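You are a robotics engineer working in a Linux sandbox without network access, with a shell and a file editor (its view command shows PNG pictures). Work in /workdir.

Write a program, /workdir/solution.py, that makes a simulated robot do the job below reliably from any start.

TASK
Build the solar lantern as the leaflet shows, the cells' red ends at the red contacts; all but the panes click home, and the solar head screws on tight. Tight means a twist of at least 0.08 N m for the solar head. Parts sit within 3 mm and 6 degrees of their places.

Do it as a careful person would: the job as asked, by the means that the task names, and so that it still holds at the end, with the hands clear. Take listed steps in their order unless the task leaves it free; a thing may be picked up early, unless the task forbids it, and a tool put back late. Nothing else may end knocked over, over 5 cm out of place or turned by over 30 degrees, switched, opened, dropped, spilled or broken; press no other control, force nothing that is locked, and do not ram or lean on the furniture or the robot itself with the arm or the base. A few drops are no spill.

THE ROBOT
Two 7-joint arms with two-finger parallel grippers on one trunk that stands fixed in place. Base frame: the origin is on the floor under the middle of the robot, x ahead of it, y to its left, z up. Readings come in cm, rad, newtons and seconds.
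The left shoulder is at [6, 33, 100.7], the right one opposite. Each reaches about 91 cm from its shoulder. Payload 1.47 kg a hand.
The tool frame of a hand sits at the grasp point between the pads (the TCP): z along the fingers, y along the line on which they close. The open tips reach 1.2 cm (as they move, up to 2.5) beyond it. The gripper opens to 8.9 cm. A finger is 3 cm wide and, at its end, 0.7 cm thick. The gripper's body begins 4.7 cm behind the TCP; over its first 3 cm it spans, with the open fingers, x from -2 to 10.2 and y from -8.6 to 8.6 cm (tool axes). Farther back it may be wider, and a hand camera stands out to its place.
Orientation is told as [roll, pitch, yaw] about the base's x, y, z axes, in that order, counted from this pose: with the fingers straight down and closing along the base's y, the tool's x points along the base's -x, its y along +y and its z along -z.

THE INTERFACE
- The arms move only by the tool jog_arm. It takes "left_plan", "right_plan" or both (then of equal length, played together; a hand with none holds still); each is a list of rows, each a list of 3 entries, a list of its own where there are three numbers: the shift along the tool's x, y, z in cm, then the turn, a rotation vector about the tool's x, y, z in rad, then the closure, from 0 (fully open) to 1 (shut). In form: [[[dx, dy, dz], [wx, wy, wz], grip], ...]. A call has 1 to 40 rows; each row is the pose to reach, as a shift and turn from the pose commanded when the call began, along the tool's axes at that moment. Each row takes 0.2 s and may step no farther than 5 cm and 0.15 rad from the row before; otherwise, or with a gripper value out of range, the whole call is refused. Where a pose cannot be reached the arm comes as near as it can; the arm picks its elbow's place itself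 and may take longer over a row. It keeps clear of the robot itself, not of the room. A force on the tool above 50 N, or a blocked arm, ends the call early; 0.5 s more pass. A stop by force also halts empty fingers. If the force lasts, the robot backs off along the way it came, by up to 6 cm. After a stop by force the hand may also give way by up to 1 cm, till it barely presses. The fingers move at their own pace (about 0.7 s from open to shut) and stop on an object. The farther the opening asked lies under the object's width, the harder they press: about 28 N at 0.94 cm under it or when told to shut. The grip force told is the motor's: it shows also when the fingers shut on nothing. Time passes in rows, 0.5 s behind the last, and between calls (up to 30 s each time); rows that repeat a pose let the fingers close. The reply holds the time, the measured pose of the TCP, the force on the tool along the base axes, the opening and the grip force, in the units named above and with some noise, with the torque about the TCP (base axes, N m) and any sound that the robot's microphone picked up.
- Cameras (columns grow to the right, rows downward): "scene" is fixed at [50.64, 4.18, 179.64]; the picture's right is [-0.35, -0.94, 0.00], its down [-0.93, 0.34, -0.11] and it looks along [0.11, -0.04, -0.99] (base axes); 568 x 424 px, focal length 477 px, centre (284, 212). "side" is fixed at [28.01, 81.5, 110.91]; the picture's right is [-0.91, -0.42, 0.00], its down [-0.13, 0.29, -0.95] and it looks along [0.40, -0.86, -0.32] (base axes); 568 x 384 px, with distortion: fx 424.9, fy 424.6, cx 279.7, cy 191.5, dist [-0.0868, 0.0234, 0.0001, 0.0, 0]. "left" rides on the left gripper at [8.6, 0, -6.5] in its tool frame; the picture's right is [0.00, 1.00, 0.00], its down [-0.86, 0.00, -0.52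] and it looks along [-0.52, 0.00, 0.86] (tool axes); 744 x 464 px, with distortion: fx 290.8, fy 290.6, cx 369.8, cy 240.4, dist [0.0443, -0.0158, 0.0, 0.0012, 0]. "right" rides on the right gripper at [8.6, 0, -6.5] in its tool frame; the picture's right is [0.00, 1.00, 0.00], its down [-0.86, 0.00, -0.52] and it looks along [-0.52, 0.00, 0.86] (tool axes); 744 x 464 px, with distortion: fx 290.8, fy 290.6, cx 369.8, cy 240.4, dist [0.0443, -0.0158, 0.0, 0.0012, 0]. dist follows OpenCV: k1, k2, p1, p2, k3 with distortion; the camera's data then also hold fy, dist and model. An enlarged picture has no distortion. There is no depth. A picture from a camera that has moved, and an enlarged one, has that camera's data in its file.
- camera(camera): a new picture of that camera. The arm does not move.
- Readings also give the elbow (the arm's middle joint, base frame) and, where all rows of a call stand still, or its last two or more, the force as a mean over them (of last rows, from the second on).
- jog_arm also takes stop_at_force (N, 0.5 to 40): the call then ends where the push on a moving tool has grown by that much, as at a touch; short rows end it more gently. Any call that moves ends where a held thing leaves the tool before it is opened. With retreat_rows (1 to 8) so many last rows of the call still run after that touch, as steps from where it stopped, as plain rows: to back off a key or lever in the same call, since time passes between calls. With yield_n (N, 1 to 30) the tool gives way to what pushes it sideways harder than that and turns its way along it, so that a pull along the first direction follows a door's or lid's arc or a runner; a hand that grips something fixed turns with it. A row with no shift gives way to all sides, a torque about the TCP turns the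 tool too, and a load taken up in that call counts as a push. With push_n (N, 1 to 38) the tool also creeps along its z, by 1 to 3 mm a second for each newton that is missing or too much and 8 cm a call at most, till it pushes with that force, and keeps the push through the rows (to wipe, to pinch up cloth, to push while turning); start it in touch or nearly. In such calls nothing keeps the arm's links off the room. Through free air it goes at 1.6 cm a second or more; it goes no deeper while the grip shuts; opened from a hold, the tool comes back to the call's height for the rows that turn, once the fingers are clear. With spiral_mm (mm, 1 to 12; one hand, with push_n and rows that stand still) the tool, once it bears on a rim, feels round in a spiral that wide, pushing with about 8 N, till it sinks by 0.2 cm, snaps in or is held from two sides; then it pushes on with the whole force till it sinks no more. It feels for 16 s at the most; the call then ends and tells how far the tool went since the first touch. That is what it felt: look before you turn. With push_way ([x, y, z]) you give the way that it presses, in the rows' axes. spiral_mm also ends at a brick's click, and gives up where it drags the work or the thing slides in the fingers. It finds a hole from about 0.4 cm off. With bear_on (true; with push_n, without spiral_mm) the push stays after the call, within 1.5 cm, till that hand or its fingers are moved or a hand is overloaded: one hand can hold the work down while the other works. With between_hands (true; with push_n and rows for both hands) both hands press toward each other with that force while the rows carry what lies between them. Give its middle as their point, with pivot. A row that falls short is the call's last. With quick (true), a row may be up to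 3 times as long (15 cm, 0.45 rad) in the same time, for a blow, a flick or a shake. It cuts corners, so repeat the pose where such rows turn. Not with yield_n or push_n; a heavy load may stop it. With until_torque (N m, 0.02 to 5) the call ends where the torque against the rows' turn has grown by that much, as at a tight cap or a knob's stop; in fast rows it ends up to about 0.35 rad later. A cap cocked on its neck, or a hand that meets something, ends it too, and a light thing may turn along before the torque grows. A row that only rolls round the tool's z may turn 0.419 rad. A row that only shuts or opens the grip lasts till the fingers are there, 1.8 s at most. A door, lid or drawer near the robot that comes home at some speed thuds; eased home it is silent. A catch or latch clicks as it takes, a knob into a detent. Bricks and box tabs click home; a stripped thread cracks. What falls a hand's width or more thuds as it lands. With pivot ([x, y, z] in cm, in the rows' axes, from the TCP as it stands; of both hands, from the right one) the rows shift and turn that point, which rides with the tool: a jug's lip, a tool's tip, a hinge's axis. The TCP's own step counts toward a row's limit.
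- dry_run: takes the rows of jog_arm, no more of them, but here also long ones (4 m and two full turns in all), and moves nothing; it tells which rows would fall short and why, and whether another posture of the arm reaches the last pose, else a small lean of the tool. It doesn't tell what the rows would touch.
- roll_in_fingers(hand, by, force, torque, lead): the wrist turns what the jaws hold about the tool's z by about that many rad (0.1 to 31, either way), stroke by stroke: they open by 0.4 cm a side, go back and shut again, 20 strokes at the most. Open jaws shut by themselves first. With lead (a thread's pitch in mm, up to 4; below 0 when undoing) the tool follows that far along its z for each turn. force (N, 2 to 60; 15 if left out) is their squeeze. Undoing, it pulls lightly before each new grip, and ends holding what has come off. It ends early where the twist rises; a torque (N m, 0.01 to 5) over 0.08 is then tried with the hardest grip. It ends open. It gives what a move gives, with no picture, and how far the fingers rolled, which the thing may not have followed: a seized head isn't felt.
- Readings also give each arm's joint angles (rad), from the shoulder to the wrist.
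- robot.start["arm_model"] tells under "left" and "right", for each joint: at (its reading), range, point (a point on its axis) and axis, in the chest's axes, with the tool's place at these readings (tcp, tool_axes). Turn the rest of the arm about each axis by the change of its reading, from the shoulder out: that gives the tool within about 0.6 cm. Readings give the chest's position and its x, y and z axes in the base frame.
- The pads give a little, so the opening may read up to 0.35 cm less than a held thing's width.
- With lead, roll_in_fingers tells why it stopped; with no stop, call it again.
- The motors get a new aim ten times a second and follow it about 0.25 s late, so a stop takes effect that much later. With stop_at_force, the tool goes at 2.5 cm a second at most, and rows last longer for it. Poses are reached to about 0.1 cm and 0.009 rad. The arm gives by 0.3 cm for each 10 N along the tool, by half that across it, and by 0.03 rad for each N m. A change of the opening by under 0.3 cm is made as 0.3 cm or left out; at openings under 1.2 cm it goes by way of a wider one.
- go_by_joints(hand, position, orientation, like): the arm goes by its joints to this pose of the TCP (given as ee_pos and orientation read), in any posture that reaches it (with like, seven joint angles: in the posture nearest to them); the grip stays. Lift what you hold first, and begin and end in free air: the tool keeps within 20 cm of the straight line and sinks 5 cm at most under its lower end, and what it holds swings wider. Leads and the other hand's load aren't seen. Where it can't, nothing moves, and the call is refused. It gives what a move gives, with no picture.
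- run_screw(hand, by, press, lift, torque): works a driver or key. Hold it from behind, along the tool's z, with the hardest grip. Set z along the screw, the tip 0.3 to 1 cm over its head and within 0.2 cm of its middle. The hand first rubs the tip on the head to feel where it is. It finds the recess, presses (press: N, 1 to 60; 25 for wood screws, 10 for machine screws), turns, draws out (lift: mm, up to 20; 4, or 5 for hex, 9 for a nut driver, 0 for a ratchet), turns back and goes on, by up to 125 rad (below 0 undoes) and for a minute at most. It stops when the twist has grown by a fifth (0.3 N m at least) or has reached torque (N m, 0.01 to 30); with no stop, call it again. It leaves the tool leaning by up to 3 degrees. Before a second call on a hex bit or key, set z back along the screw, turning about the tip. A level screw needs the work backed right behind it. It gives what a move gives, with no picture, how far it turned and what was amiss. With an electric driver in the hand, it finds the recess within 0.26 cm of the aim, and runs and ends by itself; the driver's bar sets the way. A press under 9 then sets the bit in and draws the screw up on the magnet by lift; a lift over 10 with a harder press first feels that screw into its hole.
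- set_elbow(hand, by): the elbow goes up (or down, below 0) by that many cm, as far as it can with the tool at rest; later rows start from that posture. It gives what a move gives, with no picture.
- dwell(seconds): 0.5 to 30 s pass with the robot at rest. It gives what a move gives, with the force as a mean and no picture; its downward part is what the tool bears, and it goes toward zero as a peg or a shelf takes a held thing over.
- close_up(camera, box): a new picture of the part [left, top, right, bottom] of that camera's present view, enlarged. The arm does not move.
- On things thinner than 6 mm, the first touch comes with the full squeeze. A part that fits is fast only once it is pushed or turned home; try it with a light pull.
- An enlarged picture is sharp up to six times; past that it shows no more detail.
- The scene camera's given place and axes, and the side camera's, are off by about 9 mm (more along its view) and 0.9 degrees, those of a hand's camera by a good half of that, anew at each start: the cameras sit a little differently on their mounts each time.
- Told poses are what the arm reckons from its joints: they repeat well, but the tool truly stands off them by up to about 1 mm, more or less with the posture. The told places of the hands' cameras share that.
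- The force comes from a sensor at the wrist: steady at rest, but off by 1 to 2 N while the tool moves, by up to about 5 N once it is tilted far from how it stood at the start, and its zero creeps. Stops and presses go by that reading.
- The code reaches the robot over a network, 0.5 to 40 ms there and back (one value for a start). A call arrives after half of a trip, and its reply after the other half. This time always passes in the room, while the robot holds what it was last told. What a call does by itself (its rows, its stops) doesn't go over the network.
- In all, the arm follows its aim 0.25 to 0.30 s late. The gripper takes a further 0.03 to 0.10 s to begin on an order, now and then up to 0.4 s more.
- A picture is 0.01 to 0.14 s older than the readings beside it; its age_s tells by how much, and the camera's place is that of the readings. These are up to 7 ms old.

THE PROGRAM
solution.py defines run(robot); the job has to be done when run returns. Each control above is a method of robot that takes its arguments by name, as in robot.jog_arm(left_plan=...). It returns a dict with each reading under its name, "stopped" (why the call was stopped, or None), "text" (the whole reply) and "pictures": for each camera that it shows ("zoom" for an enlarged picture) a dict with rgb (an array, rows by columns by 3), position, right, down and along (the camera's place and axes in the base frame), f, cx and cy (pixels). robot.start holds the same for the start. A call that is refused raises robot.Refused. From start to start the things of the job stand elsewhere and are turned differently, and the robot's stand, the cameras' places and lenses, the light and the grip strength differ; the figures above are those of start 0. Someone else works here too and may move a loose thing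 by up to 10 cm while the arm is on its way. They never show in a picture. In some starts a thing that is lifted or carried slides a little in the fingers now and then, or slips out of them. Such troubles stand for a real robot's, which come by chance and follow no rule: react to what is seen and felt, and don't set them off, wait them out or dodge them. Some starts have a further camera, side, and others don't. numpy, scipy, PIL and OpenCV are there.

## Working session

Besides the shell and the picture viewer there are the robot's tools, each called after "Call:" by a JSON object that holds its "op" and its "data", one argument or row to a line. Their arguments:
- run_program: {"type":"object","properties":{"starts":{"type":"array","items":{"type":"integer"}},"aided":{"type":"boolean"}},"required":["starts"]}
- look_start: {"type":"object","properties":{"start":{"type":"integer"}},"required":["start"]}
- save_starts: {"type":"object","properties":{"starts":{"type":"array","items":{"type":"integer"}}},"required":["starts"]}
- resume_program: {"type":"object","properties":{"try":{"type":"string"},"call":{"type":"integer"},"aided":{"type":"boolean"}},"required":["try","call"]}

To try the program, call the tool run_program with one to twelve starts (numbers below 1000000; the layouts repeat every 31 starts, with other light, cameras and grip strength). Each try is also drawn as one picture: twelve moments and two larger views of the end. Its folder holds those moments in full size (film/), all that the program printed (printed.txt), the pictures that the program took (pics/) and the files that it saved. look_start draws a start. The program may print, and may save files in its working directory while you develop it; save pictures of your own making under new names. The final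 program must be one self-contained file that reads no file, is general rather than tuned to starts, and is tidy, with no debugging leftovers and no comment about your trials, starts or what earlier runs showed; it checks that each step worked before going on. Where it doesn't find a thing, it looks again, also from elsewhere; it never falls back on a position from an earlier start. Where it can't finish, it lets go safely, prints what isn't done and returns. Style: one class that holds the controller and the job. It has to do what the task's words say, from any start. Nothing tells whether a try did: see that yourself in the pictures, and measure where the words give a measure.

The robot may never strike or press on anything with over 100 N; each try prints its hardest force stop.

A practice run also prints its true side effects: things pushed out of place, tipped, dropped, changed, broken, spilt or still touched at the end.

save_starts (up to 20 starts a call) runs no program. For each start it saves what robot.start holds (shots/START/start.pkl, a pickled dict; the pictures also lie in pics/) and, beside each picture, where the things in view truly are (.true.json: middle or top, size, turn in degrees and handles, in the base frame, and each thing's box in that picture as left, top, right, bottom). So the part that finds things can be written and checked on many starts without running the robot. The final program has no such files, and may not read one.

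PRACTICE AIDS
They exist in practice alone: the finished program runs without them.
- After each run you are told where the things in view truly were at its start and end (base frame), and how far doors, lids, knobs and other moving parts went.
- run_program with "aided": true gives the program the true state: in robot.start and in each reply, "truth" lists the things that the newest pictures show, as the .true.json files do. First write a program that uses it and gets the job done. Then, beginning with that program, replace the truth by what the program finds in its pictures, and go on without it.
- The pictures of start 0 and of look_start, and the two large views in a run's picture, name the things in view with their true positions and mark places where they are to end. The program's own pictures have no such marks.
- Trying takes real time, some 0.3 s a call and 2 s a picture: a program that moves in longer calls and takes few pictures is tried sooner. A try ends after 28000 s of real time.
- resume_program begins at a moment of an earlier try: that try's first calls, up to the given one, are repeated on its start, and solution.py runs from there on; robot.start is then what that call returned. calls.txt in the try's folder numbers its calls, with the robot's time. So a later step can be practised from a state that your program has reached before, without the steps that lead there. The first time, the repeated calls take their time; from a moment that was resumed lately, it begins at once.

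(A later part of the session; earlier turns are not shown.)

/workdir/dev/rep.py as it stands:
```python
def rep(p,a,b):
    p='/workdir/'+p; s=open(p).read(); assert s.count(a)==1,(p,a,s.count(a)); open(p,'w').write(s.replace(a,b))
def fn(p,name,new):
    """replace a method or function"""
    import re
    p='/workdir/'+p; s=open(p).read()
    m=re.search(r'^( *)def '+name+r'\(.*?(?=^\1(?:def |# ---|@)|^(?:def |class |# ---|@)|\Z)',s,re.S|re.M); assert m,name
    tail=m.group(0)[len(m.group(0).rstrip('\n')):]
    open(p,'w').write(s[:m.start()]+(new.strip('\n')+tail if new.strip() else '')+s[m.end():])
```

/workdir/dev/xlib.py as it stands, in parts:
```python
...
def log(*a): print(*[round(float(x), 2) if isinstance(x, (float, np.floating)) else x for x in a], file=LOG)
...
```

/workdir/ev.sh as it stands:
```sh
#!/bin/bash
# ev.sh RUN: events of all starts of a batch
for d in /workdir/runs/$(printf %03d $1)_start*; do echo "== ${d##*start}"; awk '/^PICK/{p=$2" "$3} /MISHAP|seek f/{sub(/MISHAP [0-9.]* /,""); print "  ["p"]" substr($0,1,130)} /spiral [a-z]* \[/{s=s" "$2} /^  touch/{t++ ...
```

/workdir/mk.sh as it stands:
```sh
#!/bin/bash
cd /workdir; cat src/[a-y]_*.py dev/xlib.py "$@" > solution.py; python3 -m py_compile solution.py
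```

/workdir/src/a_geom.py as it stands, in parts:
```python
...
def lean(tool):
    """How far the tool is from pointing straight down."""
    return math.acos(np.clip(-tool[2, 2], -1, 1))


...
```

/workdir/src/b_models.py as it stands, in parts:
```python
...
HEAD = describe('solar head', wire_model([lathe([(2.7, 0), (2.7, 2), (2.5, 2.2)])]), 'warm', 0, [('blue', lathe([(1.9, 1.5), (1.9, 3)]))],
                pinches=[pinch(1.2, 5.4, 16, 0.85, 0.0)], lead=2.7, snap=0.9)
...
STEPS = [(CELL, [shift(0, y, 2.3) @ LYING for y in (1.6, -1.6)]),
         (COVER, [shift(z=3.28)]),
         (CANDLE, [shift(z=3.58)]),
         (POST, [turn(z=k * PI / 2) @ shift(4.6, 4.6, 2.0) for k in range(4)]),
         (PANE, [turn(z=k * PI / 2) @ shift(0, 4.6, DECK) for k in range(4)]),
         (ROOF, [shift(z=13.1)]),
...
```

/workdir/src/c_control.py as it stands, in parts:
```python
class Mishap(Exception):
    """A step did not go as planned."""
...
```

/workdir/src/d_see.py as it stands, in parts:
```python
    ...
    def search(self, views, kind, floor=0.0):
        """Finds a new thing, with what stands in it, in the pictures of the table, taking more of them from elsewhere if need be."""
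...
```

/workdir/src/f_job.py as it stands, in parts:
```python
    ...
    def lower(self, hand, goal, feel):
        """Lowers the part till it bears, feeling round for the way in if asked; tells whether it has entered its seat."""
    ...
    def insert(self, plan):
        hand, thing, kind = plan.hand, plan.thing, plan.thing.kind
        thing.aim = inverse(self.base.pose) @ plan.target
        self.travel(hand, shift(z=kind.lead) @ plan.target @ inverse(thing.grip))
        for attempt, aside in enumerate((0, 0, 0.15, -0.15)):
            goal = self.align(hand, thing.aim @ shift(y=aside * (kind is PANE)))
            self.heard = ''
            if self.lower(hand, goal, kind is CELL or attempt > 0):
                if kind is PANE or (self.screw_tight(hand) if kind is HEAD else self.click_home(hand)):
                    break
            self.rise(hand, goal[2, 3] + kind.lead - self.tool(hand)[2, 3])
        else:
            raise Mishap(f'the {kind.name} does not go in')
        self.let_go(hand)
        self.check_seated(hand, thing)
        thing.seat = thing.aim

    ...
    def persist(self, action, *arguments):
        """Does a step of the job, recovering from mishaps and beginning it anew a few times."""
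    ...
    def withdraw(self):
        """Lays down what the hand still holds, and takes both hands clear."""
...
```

```bash
cd /workdir; for s in 144; do grep -v "cand\|zoomtext" runs/036_start$s/log.txt | sed -n '/PICK base/,/PICK cell/p' | cut -c1-220; done
```

```text
PICK base left call 57 [71.29  7.91 74.05] -> [58.   -4.   74.05] cost 1.14
    58 138s jog_ l [53.95 28.03 81.1 ] F [0.1 0.  0.1] w 3.16 g 0.1 j3 -0.0  
    59 139s jog_ l [53.99 28.03 84.05] F [ 0.  -0.1  0. ] w 3.16 g 0.1 j3 -0.0  
    60 140s go_b l [67.31  5.41 84.  ] F [-0.1 -0.2  0.1] w 3.16 g 0.1 j3 0.02  
    61 142s jog_ l [67.33  5.4  82.51] F [0.1 0.  0.3] w 3.16 g 0.0 j3 0.02 {'stop_at_force': 8} 
      fit base [17] [-0.09  0.02  0.05 -0.   -0.   -0.  ] 0.92
    63 143s jog_ l [67.31  5.23 81.77] F [0.4 0.1 0.4] w 3.16 g 0.0 j3 0.02  
    64 145s jog_ l [67.28  5.32 78.51] F [ 0.2 -0.1  0.1] w 3.16 g 0.0 j3 0.02 {'stop_at_force': 5} 
    65 146s jog_ l [67.36  5.36 78.49] F [ 0.3 -0.8  0.2] w 1.8 g 27.1 j3 0.02  
    66 148s jog_ l [67.29  5.31 82.51] F [ 0.1 -0.2 -3.6] w 1.8 g 27.8 j3 0.03  
    67 149s jog_ l [67.44  5.29 82.57] F [ 0.  -0.1  0.1] w 2.16 g 0.0 j3 0.02  
    68 150s jog_ l [67.43  5.3  82.52] F [ 0.1 -0.1  0.2] w 2.16 g 0.1 j3 0.02  
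loosened 2.12
    69 152s jog_ l [67.39  5.34 80.23] F [-0.4  0.1  0.8] w 2.16 g 0.3 j3 0.02 {'stop_at_force': 6} ['stopped in row 8 (left hand): touch']
    70 153s jog_ l [67.39  5.34 80.22] F [0.1 0.  0. ] w 2.76 g 0.0 j3 0.02  
    71 155s jog_ l [67.39  5.23 84.16] F [ 0.1  0.  -0.1] w 2.76 g 0.0 j3 0.03  
  MISHAP 154.7 the base has slipped in the hand
    72 156s jog_ l [67.32  5.28 87.2 ] F [ 0.2 -0.1  0.1] w 2.76 g 0.1 j3 0.03  
  seek base [71.39  7.84 74.08]
    73 159s go_b l [ 66.32   6.66 100.76] F [ 0.2 -0.1 -0.1] w 2.76 g 0.1 j3 -0.0  
    74 160s jog_ l [ 66.31   6.64 100.79] F [ 0.2  0.1 -0.1] w 8.88 g 0.0 j3 -0.0  
    76 166s go_b l [ 68.45  12.15 100.78] F [ 0.3 -0.1  0.2] w 8.88 g 0.0 j3 -0.01  
    78 171s go_b l [ 68.93   4.22 100.94] F [ 0.3 -0.1  0.4] w 8.88 g 0.1 j3 0.02  
      fit base [20] [-0.02  0.51 -0.03 -0.    0.   -0.  ] 0.88
  seek found [70.97  7.55 75.85] [-0. -0.  1.]  None
PICK base left call 79 [70.97  7.55 74.05] -> [58.   -4.   74.05] cost 1.15
    80 174s jog_ l [ 68.94   4.23 100.91] F [ 0.3 -0.1  0.3] w 3.16 g 0.0 j3 0.02  
    81 175s go_b l [67.    5.03 84.14] F [0.2 0.  0.5] w 3.16 g 0.1 j3 -0.01  
    82 176s jog_ l [66.97  4.95 82.43] F [0.2 0.  0. ] w 3.16 g 0.0 j3 -0.01 {'stop_at_force': 8} 
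      fit base [21] [-0.05  0.07  0.01  0.   -0.   -0.  ] 0.92
    84 177s jog_ l [66.96  4.98 81.66] F [0.3 0.  0.2] w 3.16 g 0.1 j3 -0.01  
    85 180s jog_ l [66.89  4.97 78.48] F [0.3 0.  0.2] w 3.16 g 0.1 j3 -0.01 {'stop_at_force': 5} 
    86 181s jog_ l [66.88  4.97 78.51] F [-1.   0.1  1.5] w 1.8 g 28.1 j3 -0.01  
    87 182s jog_ l [66.85  4.96 82.45] F [ 0.1  0.  -3.7] w 1.8 g 28.0 j3 -0.0  
    88 183s jog_ l [66.86  4.95 86.15] F [ 0.4 -0.1 -3.2] w 1.8 g 28.5 j3 -0.0  
    89 185s go_b l [53.29 -3.94 85.97] F [ 0.2  0.  -3.6] w 1.8 g 28.0 j3 0.03  
    90 187s jog_ l [53.36 -3.91 82.51] F [ 0.3 -0.2 -3.3] w 1.8 g 27.9 j3 0.04 {'stop_at_force': 8} 
    92 189s jog_ l [53.29 -3.98 82.57] F [ 0.3 -0.1  0.1] w 2.16 g 0.0 j3 0.04  
    93 190s jog_ l [53.3  -3.98 82.48] F [ 0.3 -0.1  0. ] w 2.16 g 0.1 j3 0.04  
loosened 2.12
    94 192s jog_ l [53.3  -3.95 80.19] F [-0.2  0.1  1.2] w 2.16 g 0.4 j3 0.04 {'stop_at_force': 6} ['stopped in row 8 (left hand): touch']
    95 194s jog_ l [53.3  -3.94 80.19] F [0.5 0.  0.2] w 2.76 g 0.1 j3 0.04  
    96 195s jog_ l [53.32 -3.93 84.22] F [ 0.4 -0.2  0.1] w 2.76 g 0.2 j3 0.04  
  MISHAP 194.9 the base has slipped in the hand
    97 196s jog_ l [53.32 -3.93 87.18] F [ 0.2 -0.1  0.2] w 2.76 g 0.1 j3 0.05  
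  seek base [58.   -4.01 74.07]
    98 198s go_b l [ 36.93  45.01 112.98] F [-0.1  0.   0.6] w 2.76 g 0.1 j3 0.0  
    99 202s go_b r [ 58.72  -9.16 100.85] F [-0.2  0.1  0. ] w 8.88 g 0.0 j3 -0.01  
    101 207s go_b r [ 53.99  -0.72 100.83] F [-0.3  0.1  0. ] w 8.88 g 0.1 j3 0.03  
    103 210s go_b r [ 62.52  -1.46 100.77] F [-0.4  0.2  0. ] w 8.88 g 0.0 j3 -0.03  
      fit base [25] [ 0.27  0.75 -0.09 -0.    0.   -0.06] 0.86
  seek found [57.24 -3.74 75.79] [0. 0. 1.]  None
STEP 104 fit_part cell
PICK cell left call 104 [52.97 17.5  75.25] -> [58.84 -3.83 76.29] cost 1.63
```

```bash
cd /workdir; python3 - <<'E'
import glob,re,numpy as np
n=0
for d in sorted(glob.glob('runs/0[23]*_start*')):
    try: L=open(d+'/log.txt').read().splitlines()
    except: continue
    first=True
    for l in L:
        if l.startswith('PICK'): first=True
        m=re.match(r'\s*align (.*?) \[(.*)\]',l)
        if m:
            e=np.array(m[2].split(),float); n+=first
            if np.abs(e[3:]).max()>0.05 or np.abs(e[:3]).max()>0.6: print(d[5:],m[1],e,'first' if first else '')
            first=False
print(n)
E
```

```text
020_start34 battery cover [-0.15  0.    0.1   0.    0.01 -0.08] first
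020_start34 roof [ 0.05 -0.14 -0.33 -0.01 -0.    0.06] first
022_start56 pane [-0.06 -0.11 -0.66  0.01 -0.02 -0.  ] first
023_start63 pane [ 0.06 -0.03 -1.14  0.   -0.01  0.01] 
023_start63 pane [-0.02 -0.05 -0.68 -0.    0.   -0.  ] 
023_start66 pane [ 0.04 -0.01 -1.05 -0.01 -0.01  0.  ] 
023_start81 candle [ 0.63 -0.09  0.14 -0.01  0.01  0.  ] first
026_start25 candle [-0.02  0.11 -2.14  0.01  0.01 -0.  ] 
026_start25 candle [-0.33 -0.09 -2.24  0.01  0.09 -0.  ] 
026_start25 candle [-0.26  0.08 -2.28  0.02  0.08 -0.  ] 
026_start25 candle [-0.25 -0.16 -2.31 -0.03  0.09  0.  ] 
026_start25 candle [ 0.08 -0.05 -2.27  0.01  0.02 -0.  ] 
026_start25 candle [-0.26  0.02 -2.3  -0.01  0.07  0.  ] 
026_start25 candle [-0.38 -0.15 -2.1  -0.03  0.1   0.  ] 
026_start25 candle [-0.18  0.   -2.33  0.01  0.05 -0.  ] 
026_start25 candle [-0.17  0.05 -2.3  -0.    0.06  0.  ] 
026_start25 candle [-0.17  0.1  -2.37  0.01  0.05 -0.  ] 
026_start25 candle [-0.2  -0.14 -2.47 -0.03  0.06  0.  ] 
026_start25 candle [ 0.14  0.26 -2.49  0.04  0.   -0.  ] 
026_start25 candle [-0.22 -0.04 -2.4  -0.01  0.07  0.  ] 
026_start25 candle [-0.13  0.05 -2.51  0.01  0.06 -0.  ] 
026_start25 candle [-0.24 -0.08 -2.31 -0.02  0.07  0.  ] 
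026_start4 cell [ 0.61 -0.32  0.13 -0.01  0.01  0.  ] 
026_start4 cell [ 0.75 -0.27 -0.11  0.    0.   -0.  ] 
026_start4 battery cover [-0.05 -0.02 -1.15 -0.05 -0.01 -0.01] 
026_start4 battery cover [ 0.16  0.1  -0.79  0.    0.   -0.  ] 
026_start4 battery cover [-0.08 -0.03 -1.16 -0.04 -0.02  0.  ] 
026_start4 battery cover [ 0.04  0.09 -1.03 -0.01 -0.   -0.  ] 
026_start4 battery cover [-0.06 -0.03 -1.16 -0.05 -0.02  0.  ] 
026_start4 battery cover [ 0.18  0.04 -0.97 -0.   -0.   -0.  ] 
026_start4 battery cover [-0.05 -0.01 -1.16 -0.05 -0.02 -0.  ] 
026_start4 battery cover [ 0.14  0.04 -0.74  0.   -0.   -0.01] 
026_start4 battery cover [-0.09  0.06 -1.18 -0.01 -0.01  0.  ] 
026_start4 battery cover [ 0.17  0.07 -0.94 -0.   -0.   -0.  ] 
026_start4 battery cover [-0.06 -0.02 -1.15 -0.05 -0.01 -0.  ] 
026_start4 battery cover [ 0.11  0.12 -1.01 -0.01 -0.   -0.  ] 
026_start4 battery cover [-0.05  0.09 -1.15 -0.04  0.02 -0.  ] 
026_start4 battery cover [ 0.11 -0.22 -0.94 -0.   -0.01 -0.  ] 
026_start4 battery cover [-0.07  0.1  -1.13 -0.01  0.02 -0.  ] 
026_start4 battery cover [ 0.06 -0.2  -0.94 -0.   -0.02  0.  ] 
026_start4 battery cover [-0.08  0.11 -1.08 -0.01  0.01 -0.  ] 
026_start4 battery cover [ 0.03 -0.11 -0.94  0.   -0.01  0.  ] 
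026_start4 battery cover [ 0.05 -0.03  0.1   0.    0.   -0.08] first
026_start4 battery cover [-0.04  0.08 -1.13 -0.03  0.03 -0.  ] 
026_start4 battery cover [ 0.09 -0.23 -0.9  -0.01 -0.01  0.  ] 
026_start4 battery cover [-0.08  0.09 -1.12 -0.02  0.03 -0.  ] 
026_start4 battery cover [ 0.01 -0.09 -0.9   0.01 -0.01  0.  ] 
026_start4 battery cover [-0.08  0.1  -1.1  -0.01  0.03 -0.  ] 
026_start4 battery cover [-0.02  0.   -0.89  0.01 -0.01 -0.01] 
026_start4 battery cover [-0.06  0.08 -1.08 -0.04  0.03 -0.  ] 
026_start4 battery cover [-0.03 -0.2  -0.88 -0.01  0.   -0.  ] 
026_start4 battery cover [-1.18  0.09 -1.12 -0.01  0.04 -0.01] 
026_start4 battery cover [ 0.13 -0.31 -0.86 -0.01 -0.02  0.  ] 
026_start4 battery cover [-0.08  0.09 -1.16 -0.01  0.04  0.  ] 
026_start4 battery cover [ 0.05 -0.1  -0.98 -0.   -0.01  0.  ] 
026_start4 battery cover [-0.07  0.09 -1.14 -0.03  0.01 -0.  ] 
026_start4 battery cover [ 0.16 -0.15 -0.94 -0.01 -0.01 -0.  ] 
026_start4 battery cover [-0.08  0.1  -1.14 -0.04  0.01  0.  ] 
026_start4 battery cover [-0.02  0.01 -1.01 -0.01 -0.01  0.  ] 
026_start4 battery cover [-0.09  0.11 -1.14 -0.02  0.01  0.  ] 
026_start4 battery cover [ 0.11 -0.19 -0.96 -0.   -0.01 -0.  ] 
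026_start4 candle [ 0.14 -0.05 -2.21 -0.    0.    0.  ] 
026_start4 candle [ 0.08  0.03 -2.11 -0.   -0.   -0.  ] 
026_start4 candle [ 0.05 -0.   -2.1   0.   -0.    0.  ] 
026_start4 candle [ 0.09 -0.14 -1.65  0.01  0.03 -0.  ] 
026_start4 candle [ 0.06 -0.12 -2.01 -0.01 -0.   -0.  ] 
026_start4 candle [ 0.05 -0.08 -1.94 -0.    0.01  0.  ] 
026_start4 candle [ 0.02 -0.15 -1.91 -0.01  0.    0.  ] 
026_start4 candle [ 0.06 -0.23 -2.04 -0.    0.01  0.  ] 
026_start4 candle [ 0.07 -0.11 -1.94 -0.    0.    0.  ] 
026_start4 candle [ 0.09 -0.03 -2.17  0.    0.   -0.  ] 
026_start4 candle [ 0.01  0.02 -2.15 -0.    0.    0.  ] 
026_start4 candle [ 0.07  0.   -2.14 -0.    0.    0.  ] 
026_start4 candle [ 0.08  0.04 -2.18  0.    0.02 -0.  ] 
026_start4 candle [ 0.05  0.05 -2.12  0.    0.   -0.  ] 
026_start4 candle [ 0.08  0.14 -2.18  0.    0.   -0.  ] 
031_start109 candle [-0.5  -0.02 -0.01  0.01  0.06 -0.  ] first
031_start116 pane [-0.95  0.03 -1.57  0.    0.1  -0.  ] first
031_start116 pane [ 0.42 -0.01 -0.48  0.   -0.06  0.  ] 
031_start125 candle [-0.09 -0.12 -0.34  0.    0.2  -0.  ] first
032_start133 candle [ 0.32  0.09  0.19  0.01  0.16 -0.  ] first
032_start133 pane [ 0.01  0.13 -0.61  0.   -0.02 -0.  ] first
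032_start134 pane [ 0.48 -0.11 -1.69  0.   -0.07  0.01] first
032_start134 pane [-0.43  0.01 -0.14  0.    0.06 -0.  ] 
032_start138 pane [-0.11  0.24 -1.   -0.    0.02  0.  ] first
033_start139 battery cover [-0.11 -0.16  0.12 -0.   -0.   -0.08] first
033_start161 pane [-0.51 -0.05 -1.59  0.    0.06 -0.  ] first
873
```

```bash
cd /workdir; grep -h "roll " runs/033_start139/log.txt | cut -c1-700; python3 - <<'E'
import sys; sys.path.insert(0,'dev')
from rep import *
rep('src/f_job.py','''            self.heard = ''
            if self.lower(''','''            if kind is HEAD and lean(goal) > 0.06:
                raise Mishap(f'the {kind.name} has tilted in the fingers')
            self.heard = ''
            if self.lower(''')
rep('src/f_job.py','''        return float(re.search(r'rolled: (-?[\\d.]+)', text)[1]), 'rose to the torque' in text''','''        return sum(map(float, re.findall(r'rolled: (-?[\\d.]+)', text))), 'rose to the torque' in text''')
E
cat > dev/j4.py <<'E'
ATTEMPTS = 6
def job(s):
    s.rng = np.random.default_rng(int(abs(s.robot.start['left_ee_pos'][0]) * 1000) + 7)
    s.drops = []
    s.persist(s.survey); s.persist(s.feel_table); s.persist(s.prepare_site)
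    s.drops = [('post', int(k)) for k in s.rng.choice(4, 3, replace=False)]
    for kind, seats in STEPS[1:4]:
        for seat in seats: s.persist(s.fit_part, kind, seats)
    s.withdraw(); print('done')
DRY=()
E
./mk.sh dev/inject2.py dev/j4.py
```

```text
    367 748s roll l [57.18 -0.72 94.49] F [0.1 0.2 0.2] w 6.76 j3 0.43 {'by': 14, 'lead': 4.0, 'force': 30, 'torque': 0.15} ['fingers rolled: 8.57', 'strokes: 5', 'stopped: the twist at the wrist rose to the torque asked for']
```

Call:
{"op": "run_program", "data": {
  "starts": [3,10,16,22,27,29]
}}

```text
start 3: the program ran to its end; ended at 678 s after 302 calls; force stops 0; side effects: ln post2 on the floor; picture: runs/037_start3/film.png
truly, at the start (base frame, cm): lantern base middle [71.9, -3.4, 75.8], turned -128.0 degrees; lantern pane middle [72.2, -23.3, 79.6], turned -15.0 degrees; lantern pane middle [71.0, -27.5, 79.6], turned -15.0 degrees; lantern pane middle [69.9, -31.8, 79.6], turned -15.0 degrees; lantern pane middle [68.8, -36.0, 79.6], turned -15.0 degrees; rechargeable cell middle [52.6, 14.5, 75.2], turned -76.0 degrees; rechargeable cell middle [56.7, 15.5, 75.2], turned -76.0 degrees; battery cover middle [54.3, 4.5, 74.9], turned -93.0 degrees; electric candle middle [56.9, -9.1, 75.7], turned -99.0 degrees; corner post middle [51.4, -22.5, 80.6], turned -84.0 degrees; corner post middle [51.9, -27.3, 80.6], turned -84.0 degrees; corner post middle [52.4, -32.1, 80.6], turned -84.0 degrees; corner post middle [52.9, -36.8, 80.6], turned -84.0 degrees; lantern roof middle [71.6, 14.7, 77.0], turned 19.0 degrees; solar head middle [60.5, 35.0, 75.1], turned 47.0 degrees; post holder middle [52.1, -29.7, 75.1], turned -84.0 degrees
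truly, at the end (base frame, cm): lantern base middle [56.0, -8.0, 75.8], turned -180.0 degrees; lantern pane middle [72.2, -23.3, 79.6], turned -15.0 degrees; lantern pane middle [71.0, -27.5, 79.6], turned -15.0 degrees; lantern pane middle [69.9, -31.8, 79.6], turned -15.0 degrees; lantern pane middle [68.8, -36.0, 79.6], turned -15.0 degrees; rechargeable cell middle [52.6, 14.5, 75.2], turned -76.0 degrees; rechargeable cell middle [56.7, 15.5, 75.2], turned -76.0 degrees; battery cover middle [56.0, -8.0, 78.2], turned -90.0 degrees; electric candle middle [56.0, -8.0, 81.1], turned 79.0 degrees; corner post middle [60.6, -12.6, 82.1], turned -89.0 degrees; corner post middle [60.6, -3.4, 82.1], turned -90.0 degrees; corner post middle [52.0, -30.6, 1.1], turned 63.0 degrees; corner post middle [51.4, -12.6, 82.1], turned -89.0 degrees; lantern roof middle [71.6, 14.7, 77.0], turned 19.0 degrees; solar head middle [60.5, 35.0, 75.1], turned 47.0 degrees; pane holder middle [70.5, -29.4, 75.2], turned -105.0 degrees
EXC Mishap('the post lies so that it cannot be taken to its place')

start 10: the program ran to its end; ended at 613 s after 296 calls; force stops 0; side effects: none; picture: runs/037_start10/film.png
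truly, at the start (base frame, cm): lantern base middle [61.7, -6.3, 75.8], turned 79.0 degrees; lantern pane middle [62.2, -24.0, 79.6], turned -9.0 degrees; lantern pane middle [61.5, -28.3, 79.6], turned -9.0 degrees; lantern pane middle [60.8, -32.7, 79.6], turned -9.0 degrees; lantern pane middle [60.2, -37.0, 79.6], turned -9.0 degrees; rechargeable cell middle [44.3, 16.0, 75.2], turned -81.0 degrees; rechargeable cell middle [48.5, 16.6, 75.2], turned -81.0 degrees; battery cover middle [45.1, 5.7, 74.9], turned 167.0 degrees; electric candle middle [44.9, -9.6, 75.7], turned -18.0 degrees; corner post middle [47.3, -18.4, 80.6], turned -91.0 degrees; corner post middle [47.2, -23.2, 80.6], turned -91.0 degrees; corner post middle [47.1, -28.0, 80.6], turned -91.0 degrees; corner post middle [47.1, -32.8, 80.6], turned -91.0 degrees; lantern roof middle [64.1, 15.3, 77.0], turned -26.0 degrees; solar head middle [64.1, 29.1, 75.1], turned -93.0 degrees; cell rest middle [46.4, 16.3, 74.4], turned -81.0 degrees
truly, at the end (base frame, cm): lantern base middle [57.9, -6.0, 75.8], turned 0.0 degrees; lantern pane middle [61.7, -23.2, 79.6], turned -7.0 degrees; lantern pane middle [61.2, -28.2, 79.6], turned -7.0 degrees; lantern pane middle [60.6, -32.6, 79.6], turned -7.0 degrees; lantern pane middle [60.1, -36.9, 79.6], turned -7.0 degrees; rechargeable cell middle [44.3, 16.0, 75.2], turned -81.0 degrees; rechargeable cell middle [48.5, 16.6, 75.2], turned -81.0 degrees; battery cover middle [57.9, -6.0, 78.2], turned 180.0 degrees; electric candle middle [57.9, -6.0, 81.1], turned 146.0 degrees; corner post middle [62.5, -1.4, 82.1], turned -180.0 degrees; corner post middle [57.5, 32.5, 74.8], turned -46.0 degrees; corner post middle [47.1, -28.0, 80.6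], turned -91.0 degrees; corner post middle [47.1, -32.8, 80.6], turned -91.0 degrees; lantern roof middle [64.1, 15.3, 77.0], turned -26.0 degrees; solar head middle [64.1, 29.1, 75.1], turned -93.0 degrees; cell rest middle [46.4, 16.3, 74.4], turned -81.0 degrees
EXC Mishap('stopped in row 4 (left hand): the held thing left the tool; the commanded pose is now the measured one')

start 16: the program ran to its end; ended at 583 s after 311 calls; force stops 0; side effects: none; picture: runs/037_start16/film.png
truly, at the start (base frame, cm): lantern base middle [71.0, -6.0, 75.8], turned -90.0 degrees; lantern pane middle [73.3, -27.0, 79.6], turned 10.0 degrees; lantern pane middle [74.1, -31.3, 79.6], turned 10.0 degrees; lantern pane middle [74.8, -35.6, 79.6], turned 10.0 degrees; lantern pane middle [75.6, -40.0, 79.6], turned 10.0 degrees; rechargeable cell middle [57.0, 7.0, 75.2], turned -86.0 degrees; rechargeable cell middle [61.2, 7.3, 75.2], turned -86.0 degrees; battery cover middle [57.3, -10.2, 74.9], turned 144.0 degrees; electric candle middle [80.5, -17.9, 75.7], turned -97.0 degrees; corner post middle [61.7, -26.9, 80.6], turned -98.0 degrees; corner post middle [61.1, -31.7, 80.6], turned -98.0 degrees; corner post middle [60.4, -36.4, 80.6], turned -98.0 degrees; corner post middle [59.7, -41.2, 80.6], turned -98.0 degrees; lantern roof middle [75.1, 23.8, 77.0], turned 149.0 degrees; solar head middle [74.8, 8.5, 75.1], turned 140.0 degrees; post holder middle [60.7, -34.1, 75.1], turned -98.0 degrees
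truly, at the end (base frame, cm): lantern base middle [58.9, -5.0, 75.8], turned -180.0 degrees; lantern pane middle [73.3, -27.0, 79.6], turned 10.0 degrees; lantern pane middle [74.1, -31.3, 79.6], turned 10.0 degrees; lantern pane middle [74.8, -35.6, 79.6], turned 10.0 degrees; lantern pane middle [75.6, -40.0, 79.6], turned 10.0 degrees; rechargeable cell middle [57.0, 7.0, 75.2], turned -86.0 degrees; rechargeable cell middle [61.2, 7.3, 75.2], turned -86.0 degrees; battery cover middle [58.9, -5.0, 78.2], turned -180.0 degrees; electric candle middle [58.9, -5.0, 81.1], turned -56.0 degrees; corner post middle [63.5, -9.5, 82.1], turned -180.0 degrees; corner post middle [63.5, -0.3, 82.1], turned -90.0 degrees; corner post middle [54.3, -9.6, 82.1], turned 91.0 degrees; corner post middle [54.3, -0.4, 82.1], turned -89.0 degrees; lantern roof middle [75.1, 23.8, 77.0], turned 149.0 degrees; solar head middle [74.8, 8.5, 75.1], turned 140.0 degrees; post holder middle [60.7, -34.1, 75.1], turned -98.0 degrees
done

start 22: the program ran to its end; ended at 457 s after 245 calls; force stops 0; side effects: none; picture: runs/037_start22/film.png
truly, at the start (base frame, cm): lantern base middle [58.3, 1.8, 75.8], turned -170.0 degrees; lantern pane middle [53.6, -11.3, 79.6], turned 17.0 degrees; lantern pane middle [54.9, -15.5, 79.6], turned 17.0 degrees; lantern pane middle [56.2, -19.7, 79.6], turned 17.0 degrees; lantern pane middle [57.5, -23.9, 79.6], turned 17.0 degrees; rechargeable cell middle [36.0, 14.4, 75.2], turned -103.0 degrees; rechargeable cell middle [40.1, 13.4, 75.2], turned -103.0 degrees; battery cover middle [42.7, 0.5, 74.9], turned -62.0 degrees; electric candle middle [40.9, -11.1, 75.7], turned 27.0 degrees; corner post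 middle [38.8, -20.4, 80.6], turned -94.0 degrees; corner post middle [38.5, -25.1, 80.6], turned -94.0 degrees; corner post middle [38.2, -29.9, 80.6], turned -94.0 degrees; corner post middle [37.9, -34.7, 80.6], turned -94.0 degrees; lantern roof middle [64.0, 26.8, 77.0], turned -151.0 degrees; solar head middle [45.7, 23.3, 75.1], turned -95.0 degrees; cell rest middle [38.0, 13.9, 74.4], turned -103.0 degrees
truly, at the end (base frame, cm): lantern base middle [56.0, 1.0, 75.8], turned 180.0 degrees; lantern pane middle [53.6, -11.3, 79.6], turned 17.0 degrees; lantern pane middle [54.9, -15.5, 79.6], turned 17.0 degrees; lantern pane middle [56.2, -19.7, 79.6], turned 17.0 degrees; lantern pane middle [57.5, -23.9, 79.6], turned 17.0 degrees; rechargeable cell middle [36.0, 14.4, 75.2], turned -103.0 degrees; rechargeable cell middle [40.1, 13.4, 75.2], turned -103.0 degrees; battery cover middle [56.0, 1.0, 78.2], turned -90.0 degrees; electric candle middle [56.1, 1.0, 81.1], turned 67.0 degrees; corner post middle [60.7, 5.6, 82.1], turned 0.0 degrees; corner post middle [60.6, -3.6, 82.1], turned 180.0 degrees; corner post middle [51.4, -3.6, 82.1], turned -90.0 degrees; corner post middle [51.5, 5.6, 82.1], turned -91.0 degrees; lantern roof middle [64.0, 26.8, 77.0], turned -151.0 degrees; solar head middle [45.7, 23.3, 75.1], turned -95.0 degrees; post holder middle [38.3, -27.5, 75.1], turned -93.0 degrees
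done

start 27: the program ran to its end; ended at 520 s after 274 calls; force stops 0; side effects: none; picture: runs/037_start27/film.png
truly, at the start (base frame, cm): lantern base middle [63.5, 2.1, 75.8], turned -68.0 degrees; lantern pane middle [67.4, -21.0, 79.6], turned -16.0 degrees; lantern pane middle [66.2, -25.2, 79.6], turned -16.0 degrees; lantern pane middle [65.0, -29.4, 79.6], turned -16.0 degrees; lantern pane middle [63.7, -33.6, 79.6], turned -16.0 degrees; rechargeable cell middle [47.6, 19.8, 75.2], turned -100.0 degrees; rechargeable cell middle [51.7, 19.1, 75.2], turned -100.0 degrees; battery cover middle [46.1, 7.7, 74.9], turned -147.0 degrees; electric candle middle [66.4, -12.7, 75.7], turned 180.0 degrees; corner post middle [51.6, -23.3, 80.6], turned -107.0 degrees; corner post middle [50.2, -27.9, 80.6], turned -107.0 degrees; corner post middle [48.8, -32.5, 80.6], turned -107.0 degrees; corner post middle [47.4, -37.1, 80.6], turned -107.0 degrees; lantern roof middle [63.9, 22.2, 77.0], turned -87.0 degrees; solar head middle [49.8, 36.4, 75.1], turned 173.0 degrees; post holder middle [49.5, -30.2, 75.1], turned -107.0 degrees
truly, at the end (base frame, cm): lantern base middle [57.0, -1.9, 75.8], turned 1.0 degrees; lantern pane middle [67.4, -21.0, 79.6], turned -16.0 degrees; lantern pane middle [66.2, -25.2, 79.6], turned -16.0 degrees; lantern pane middle [65.0, -29.4, 79.6], turned -16.0 degrees; lantern pane middle [63.7, -33.6, 79.6], turned -16.0 degrees; rechargeable cell middle [47.6, 19.8, 75.2], turned -100.0 degrees; rechargeable cell middle [51.7, 19.1, 75.2], turned -100.0 degrees; battery cover middle [57.0, -1.9, 78.2], turned -180.0 degrees; electric candle middle [57.0, -1.9, 81.1], turned -52.0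 degrees; corner post middle [61.6, -6.5, 82.1], turned -90.0 degrees; corner post middle [61.5, 2.7, 82.1], turned -179.0 degrees; corner post middle [52.4, -6.6, 82.1], turned -180.0 degrees; corner post middle [65.5, -27.7, 77.2], turned -99.0 degrees; lantern roof middle [63.9, 22.2, 77.0], turned -87.0 degrees; solar head middle [49.8, 36.4, 75.1], turned 173.0 degrees; pane holder middle [65.6, -27.1, 75.2], turned -106.0 degrees
EXC Mishap('the post lies so that it cannot be taken to its place')

start 29: the program ran to its end; ended at 990 s after 417 calls; force stops 0; side effects: none; picture: runs/037_start29/film.png
truly, at the start (base frame, cm): lantern base middle [79.4, 3.8, 75.8], turned -61.0 degrees; lantern pane middle [73.1, -24.0, 79.6], turned 6.0 degrees; lantern pane middle [73.6, -28.4, 79.6], turned 6.0 degrees; lantern pane middle [74.0, -32.8, 79.6], turned 6.0 degrees; lantern pane middle [74.4, -37.1, 79.6], turned 6.0 degrees; rechargeable cell middle [60.3, 13.2, 75.2], turned -99.0 degrees; rechargeable cell middle [64.4, 12.6, 75.2], turned -99.0 degrees; battery cover middle [62.6, -1.4, 74.9], turned -111.0 degrees; electric candle middle [79.6, -14.8, 75.7], turned -61.0 degrees; corner post middle [62.5, -19.0, 80.6], turned -96.0 degrees; corner post middle [62.1, -23.8, 80.6], turned -96.0 degrees; corner post middle [61.6, -28.6, 80.6], turned -96.0 degrees; corner post middle [61.1, -33.4, 80.6], turned -96.0 degrees; lantern roof middle [73.5, 28.9, 77.0], turned -70.0 degrees; solar head middle [59.0, 33.3, 75.1], turned -176.0 degrees; cell rest middle [62.4, 12.9, 74.4], turned -99.0 degrees
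truly, at the end (base frame, cm): lantern base middle [64.0, -0.1, 75.8], turned 0.0 degrees; lantern pane middle [73.1, -24.0, 79.6], turned 6.0 degrees; lantern pane middle [73.6, -28.4, 79.6], turned 6.0 degrees; lantern pane middle [74.0, -32.8, 79.6], turned 6.0 degrees; lantern pane middle [74.4, -37.1, 79.6], turned 6.0 degrees; rechargeable cell middle [60.3, 13.2, 75.2], turned -99.0 degrees; rechargeable cell middle [64.4, 12.6, 75.2], turned -99.0 degrees; battery cover middle [64.0, -0.1, 78.2], turned -90.0 degrees; electric candle middle [64.0, -0.1, 81.1], turned -117.0 degrees; corner post middle [68.6, 4.5, 82.1], turned -90.0 degrees; corner post middle [73.0, -18.8, 74.8], turned 77.0 degrees; corner post middle [68.5, -4.7, 82.1], turned -89.0 degrees; corner post middle [61.8, -30.7, 82.2], turned -89.0 degrees; lantern roof middle [73.5, 28.9, 77.0], turned -70.0 degrees; solar head middle [59.0, 33.3, 75.1], turned -176.0 degrees; post holder middle [61.8, -26.2, 75.1], turned -96.0 degrees
EXC Mishap('the post is not to be seen')
```

```bash
cd /workdir; N=30 ./ev.sh 37
```

```text
== 10
  [post right]  MISHAP INJECT ('post', 0) 0.96 [62.14 -2.4  98.8 ] call 131
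  [post right]  dropped
  [post right]  seek found [61.27 -1.98 83.49] [ 0.12 -0.07  0.99]  None
  [post right]  the post is not where it was
  [post right]  seek found [61.63 -1.93 83.46] [ 0.03 -0.02  1.  ]  None
  [post right]  the post is not where it was
  [post right]  seek found [61.19 -1.96 83.44] [ 0.13 -0.08  0.99]  None
  [post right]  MISHAP INJECT ('post', 1) 0.94 [ 61.67 -11.71  93.9 ] call 195
  [post right]  dropped
  [post right]  seek found [ 66.1  -16.72  74.74] [ 0.76 -0.64 -0.  ]  None
  [post right]  the fingers met something over the post
  [post left]  the post is not where it was
  [post left]  seek found [57.72 32.65 74.78] [-0.71 -0.71 -0.  ]  None
  [post left]  stopped in row 4 (left hand): the held thing left the tool; the commanded pose is now the measured one
  touches 3 spirals 
== 16
  [base right]  the base has slipped in the hand
  [base right]  seek found [71.11 -6.02 75.77] [-0.01  0.01  1.  ]  None
  [post right]  MISHAP INJECT ('post', 0) 0.58 [ 63.28 -20.27  93.5 ] call 170
  [post right]  dropped
  [post right]  seek found [ 63.26 -20.37  79.86] [ 0. -0.  1.]  None
  [post right]  MISHAP INJECT ('post', 2) 0.86 [ 56.77 -14.66  93.43] call 233
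  [post right]  dropped
  [post right]  seek found [ 55.8  -21.04  74.76] [-0.14 -0.99 -0.  ]  None
  [post right]  MISHAP INJECT ('post', 3) 0.69 [ 60.81 -18.46  98.45] call 279
  [post right]  dropped
  [post right]  seek found [ 60.67 -18.5   79.87] [-0.  0.  1.]  None
  touches 6 spirals 
== 22
  [post right]  MISHAP INJECT ('post', 1) 0.83 [ 60.97  -7.82 103.22] call 135
  [post right]  dropped
  [post right]  seek found [60.67 -7.95 80.03] [ 0.01 -0.    1.  ]  None
  [post right]  MISHAP INJECT ('post', 2) 0.45 [ 44.94 -25.38  99.48] call 174
  [post right]  dropped
  [post right]  seek found [ 44.81 -25.38  79.76] [0.   0.01 1.  ]  None
  [post right]  MISHAP INJECT ('post', 3) 0.32 [ 38.84 -34.2   98.81] call 217
  [post right]  dropped
  [post right]  seek found [ 38.67 -34.2   82.07] [ 0. -0.  1.]  None
  touches 6 spirals 
== 27
  [post right]  MISHAP INJECT ('post', 0) 0.38 [ 53.26 -21.46  93.79] call 133
  [post right]  dropped
  [post right]  seek found [ 53.24 -21.57  82.08] [0. 0. 1.]  None
  [post right]  MISHAP INJECT ('post', 2) 0.76 [ 53.02 -16.21  93.75] call 191
  [post right]  dropped
  [post right]  seek found [ 52.8  -16.24  79.87] [-0.01 -0.    1.  ]  None
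  [post right]  MISHAP INJECT ('post', 3) 0.54 [ 54.52 -25.4   99.93] call 233
  [post right]  dropped
  [post right]  seek found [ 65.55 -27.74  77.15] [ 0.99 -0.16 -0.  ]  None
  [post right]  the post lies so that it cannot be taken to its place
  touches 5 spirals 
== 29
  [candle right]  the candle is not where it was
  [candle right]  seek found [ 72.93 -11.38  75.67] [ 0.99 -0.15 -0.  ]  None
  [post right]  MISHAP INJECT ('post', 0) 0.43 [ 65.32 -15.1   93.78] call 163
  [post right]  dropped
  [post right]  seek found [ 65.14 -15.24  79.99] [0. 0. 1.]  None
  [post right]  MISHAP INJECT ('post', 1) 0.58 [ 66.32 -16.75  94.06] call 203
  [post right]  dropped
  [post right]  seek found [ 73.01 -18.83  74.77] [0.95 0.32 0.  ]  None
  [post right]  MISHAP INJECT ('post', 2) 0.35 [ 61.88 -30.73  93.44] call 243
  [post right]  dropped
  [post right]  the post is not to be seen
  touches 5 spirals 
== 3
  [post right]  MISHAP INJECT ('post', 1) 0.63 [ 54.72 -18.04  99.37] call 149
  [post right]  dropped
  [post right]  seek found [ 54.47 -18.2   79.88] [-0.  0.  1.]  None
  [post right]  MISHAP INJECT ('post', 2) 0.38 [ 52.69 -29.76  93.39] call 186
  [post right]  dropped
  [post right]  the post is not to be seen
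  [post right]  seek found [ 69.37 -49.4   74.78] [ 1.   -0.02  0.  ]  None
  [post right]  the post lies so that it cannot be taken to its place
  touches 5 spirals 
```

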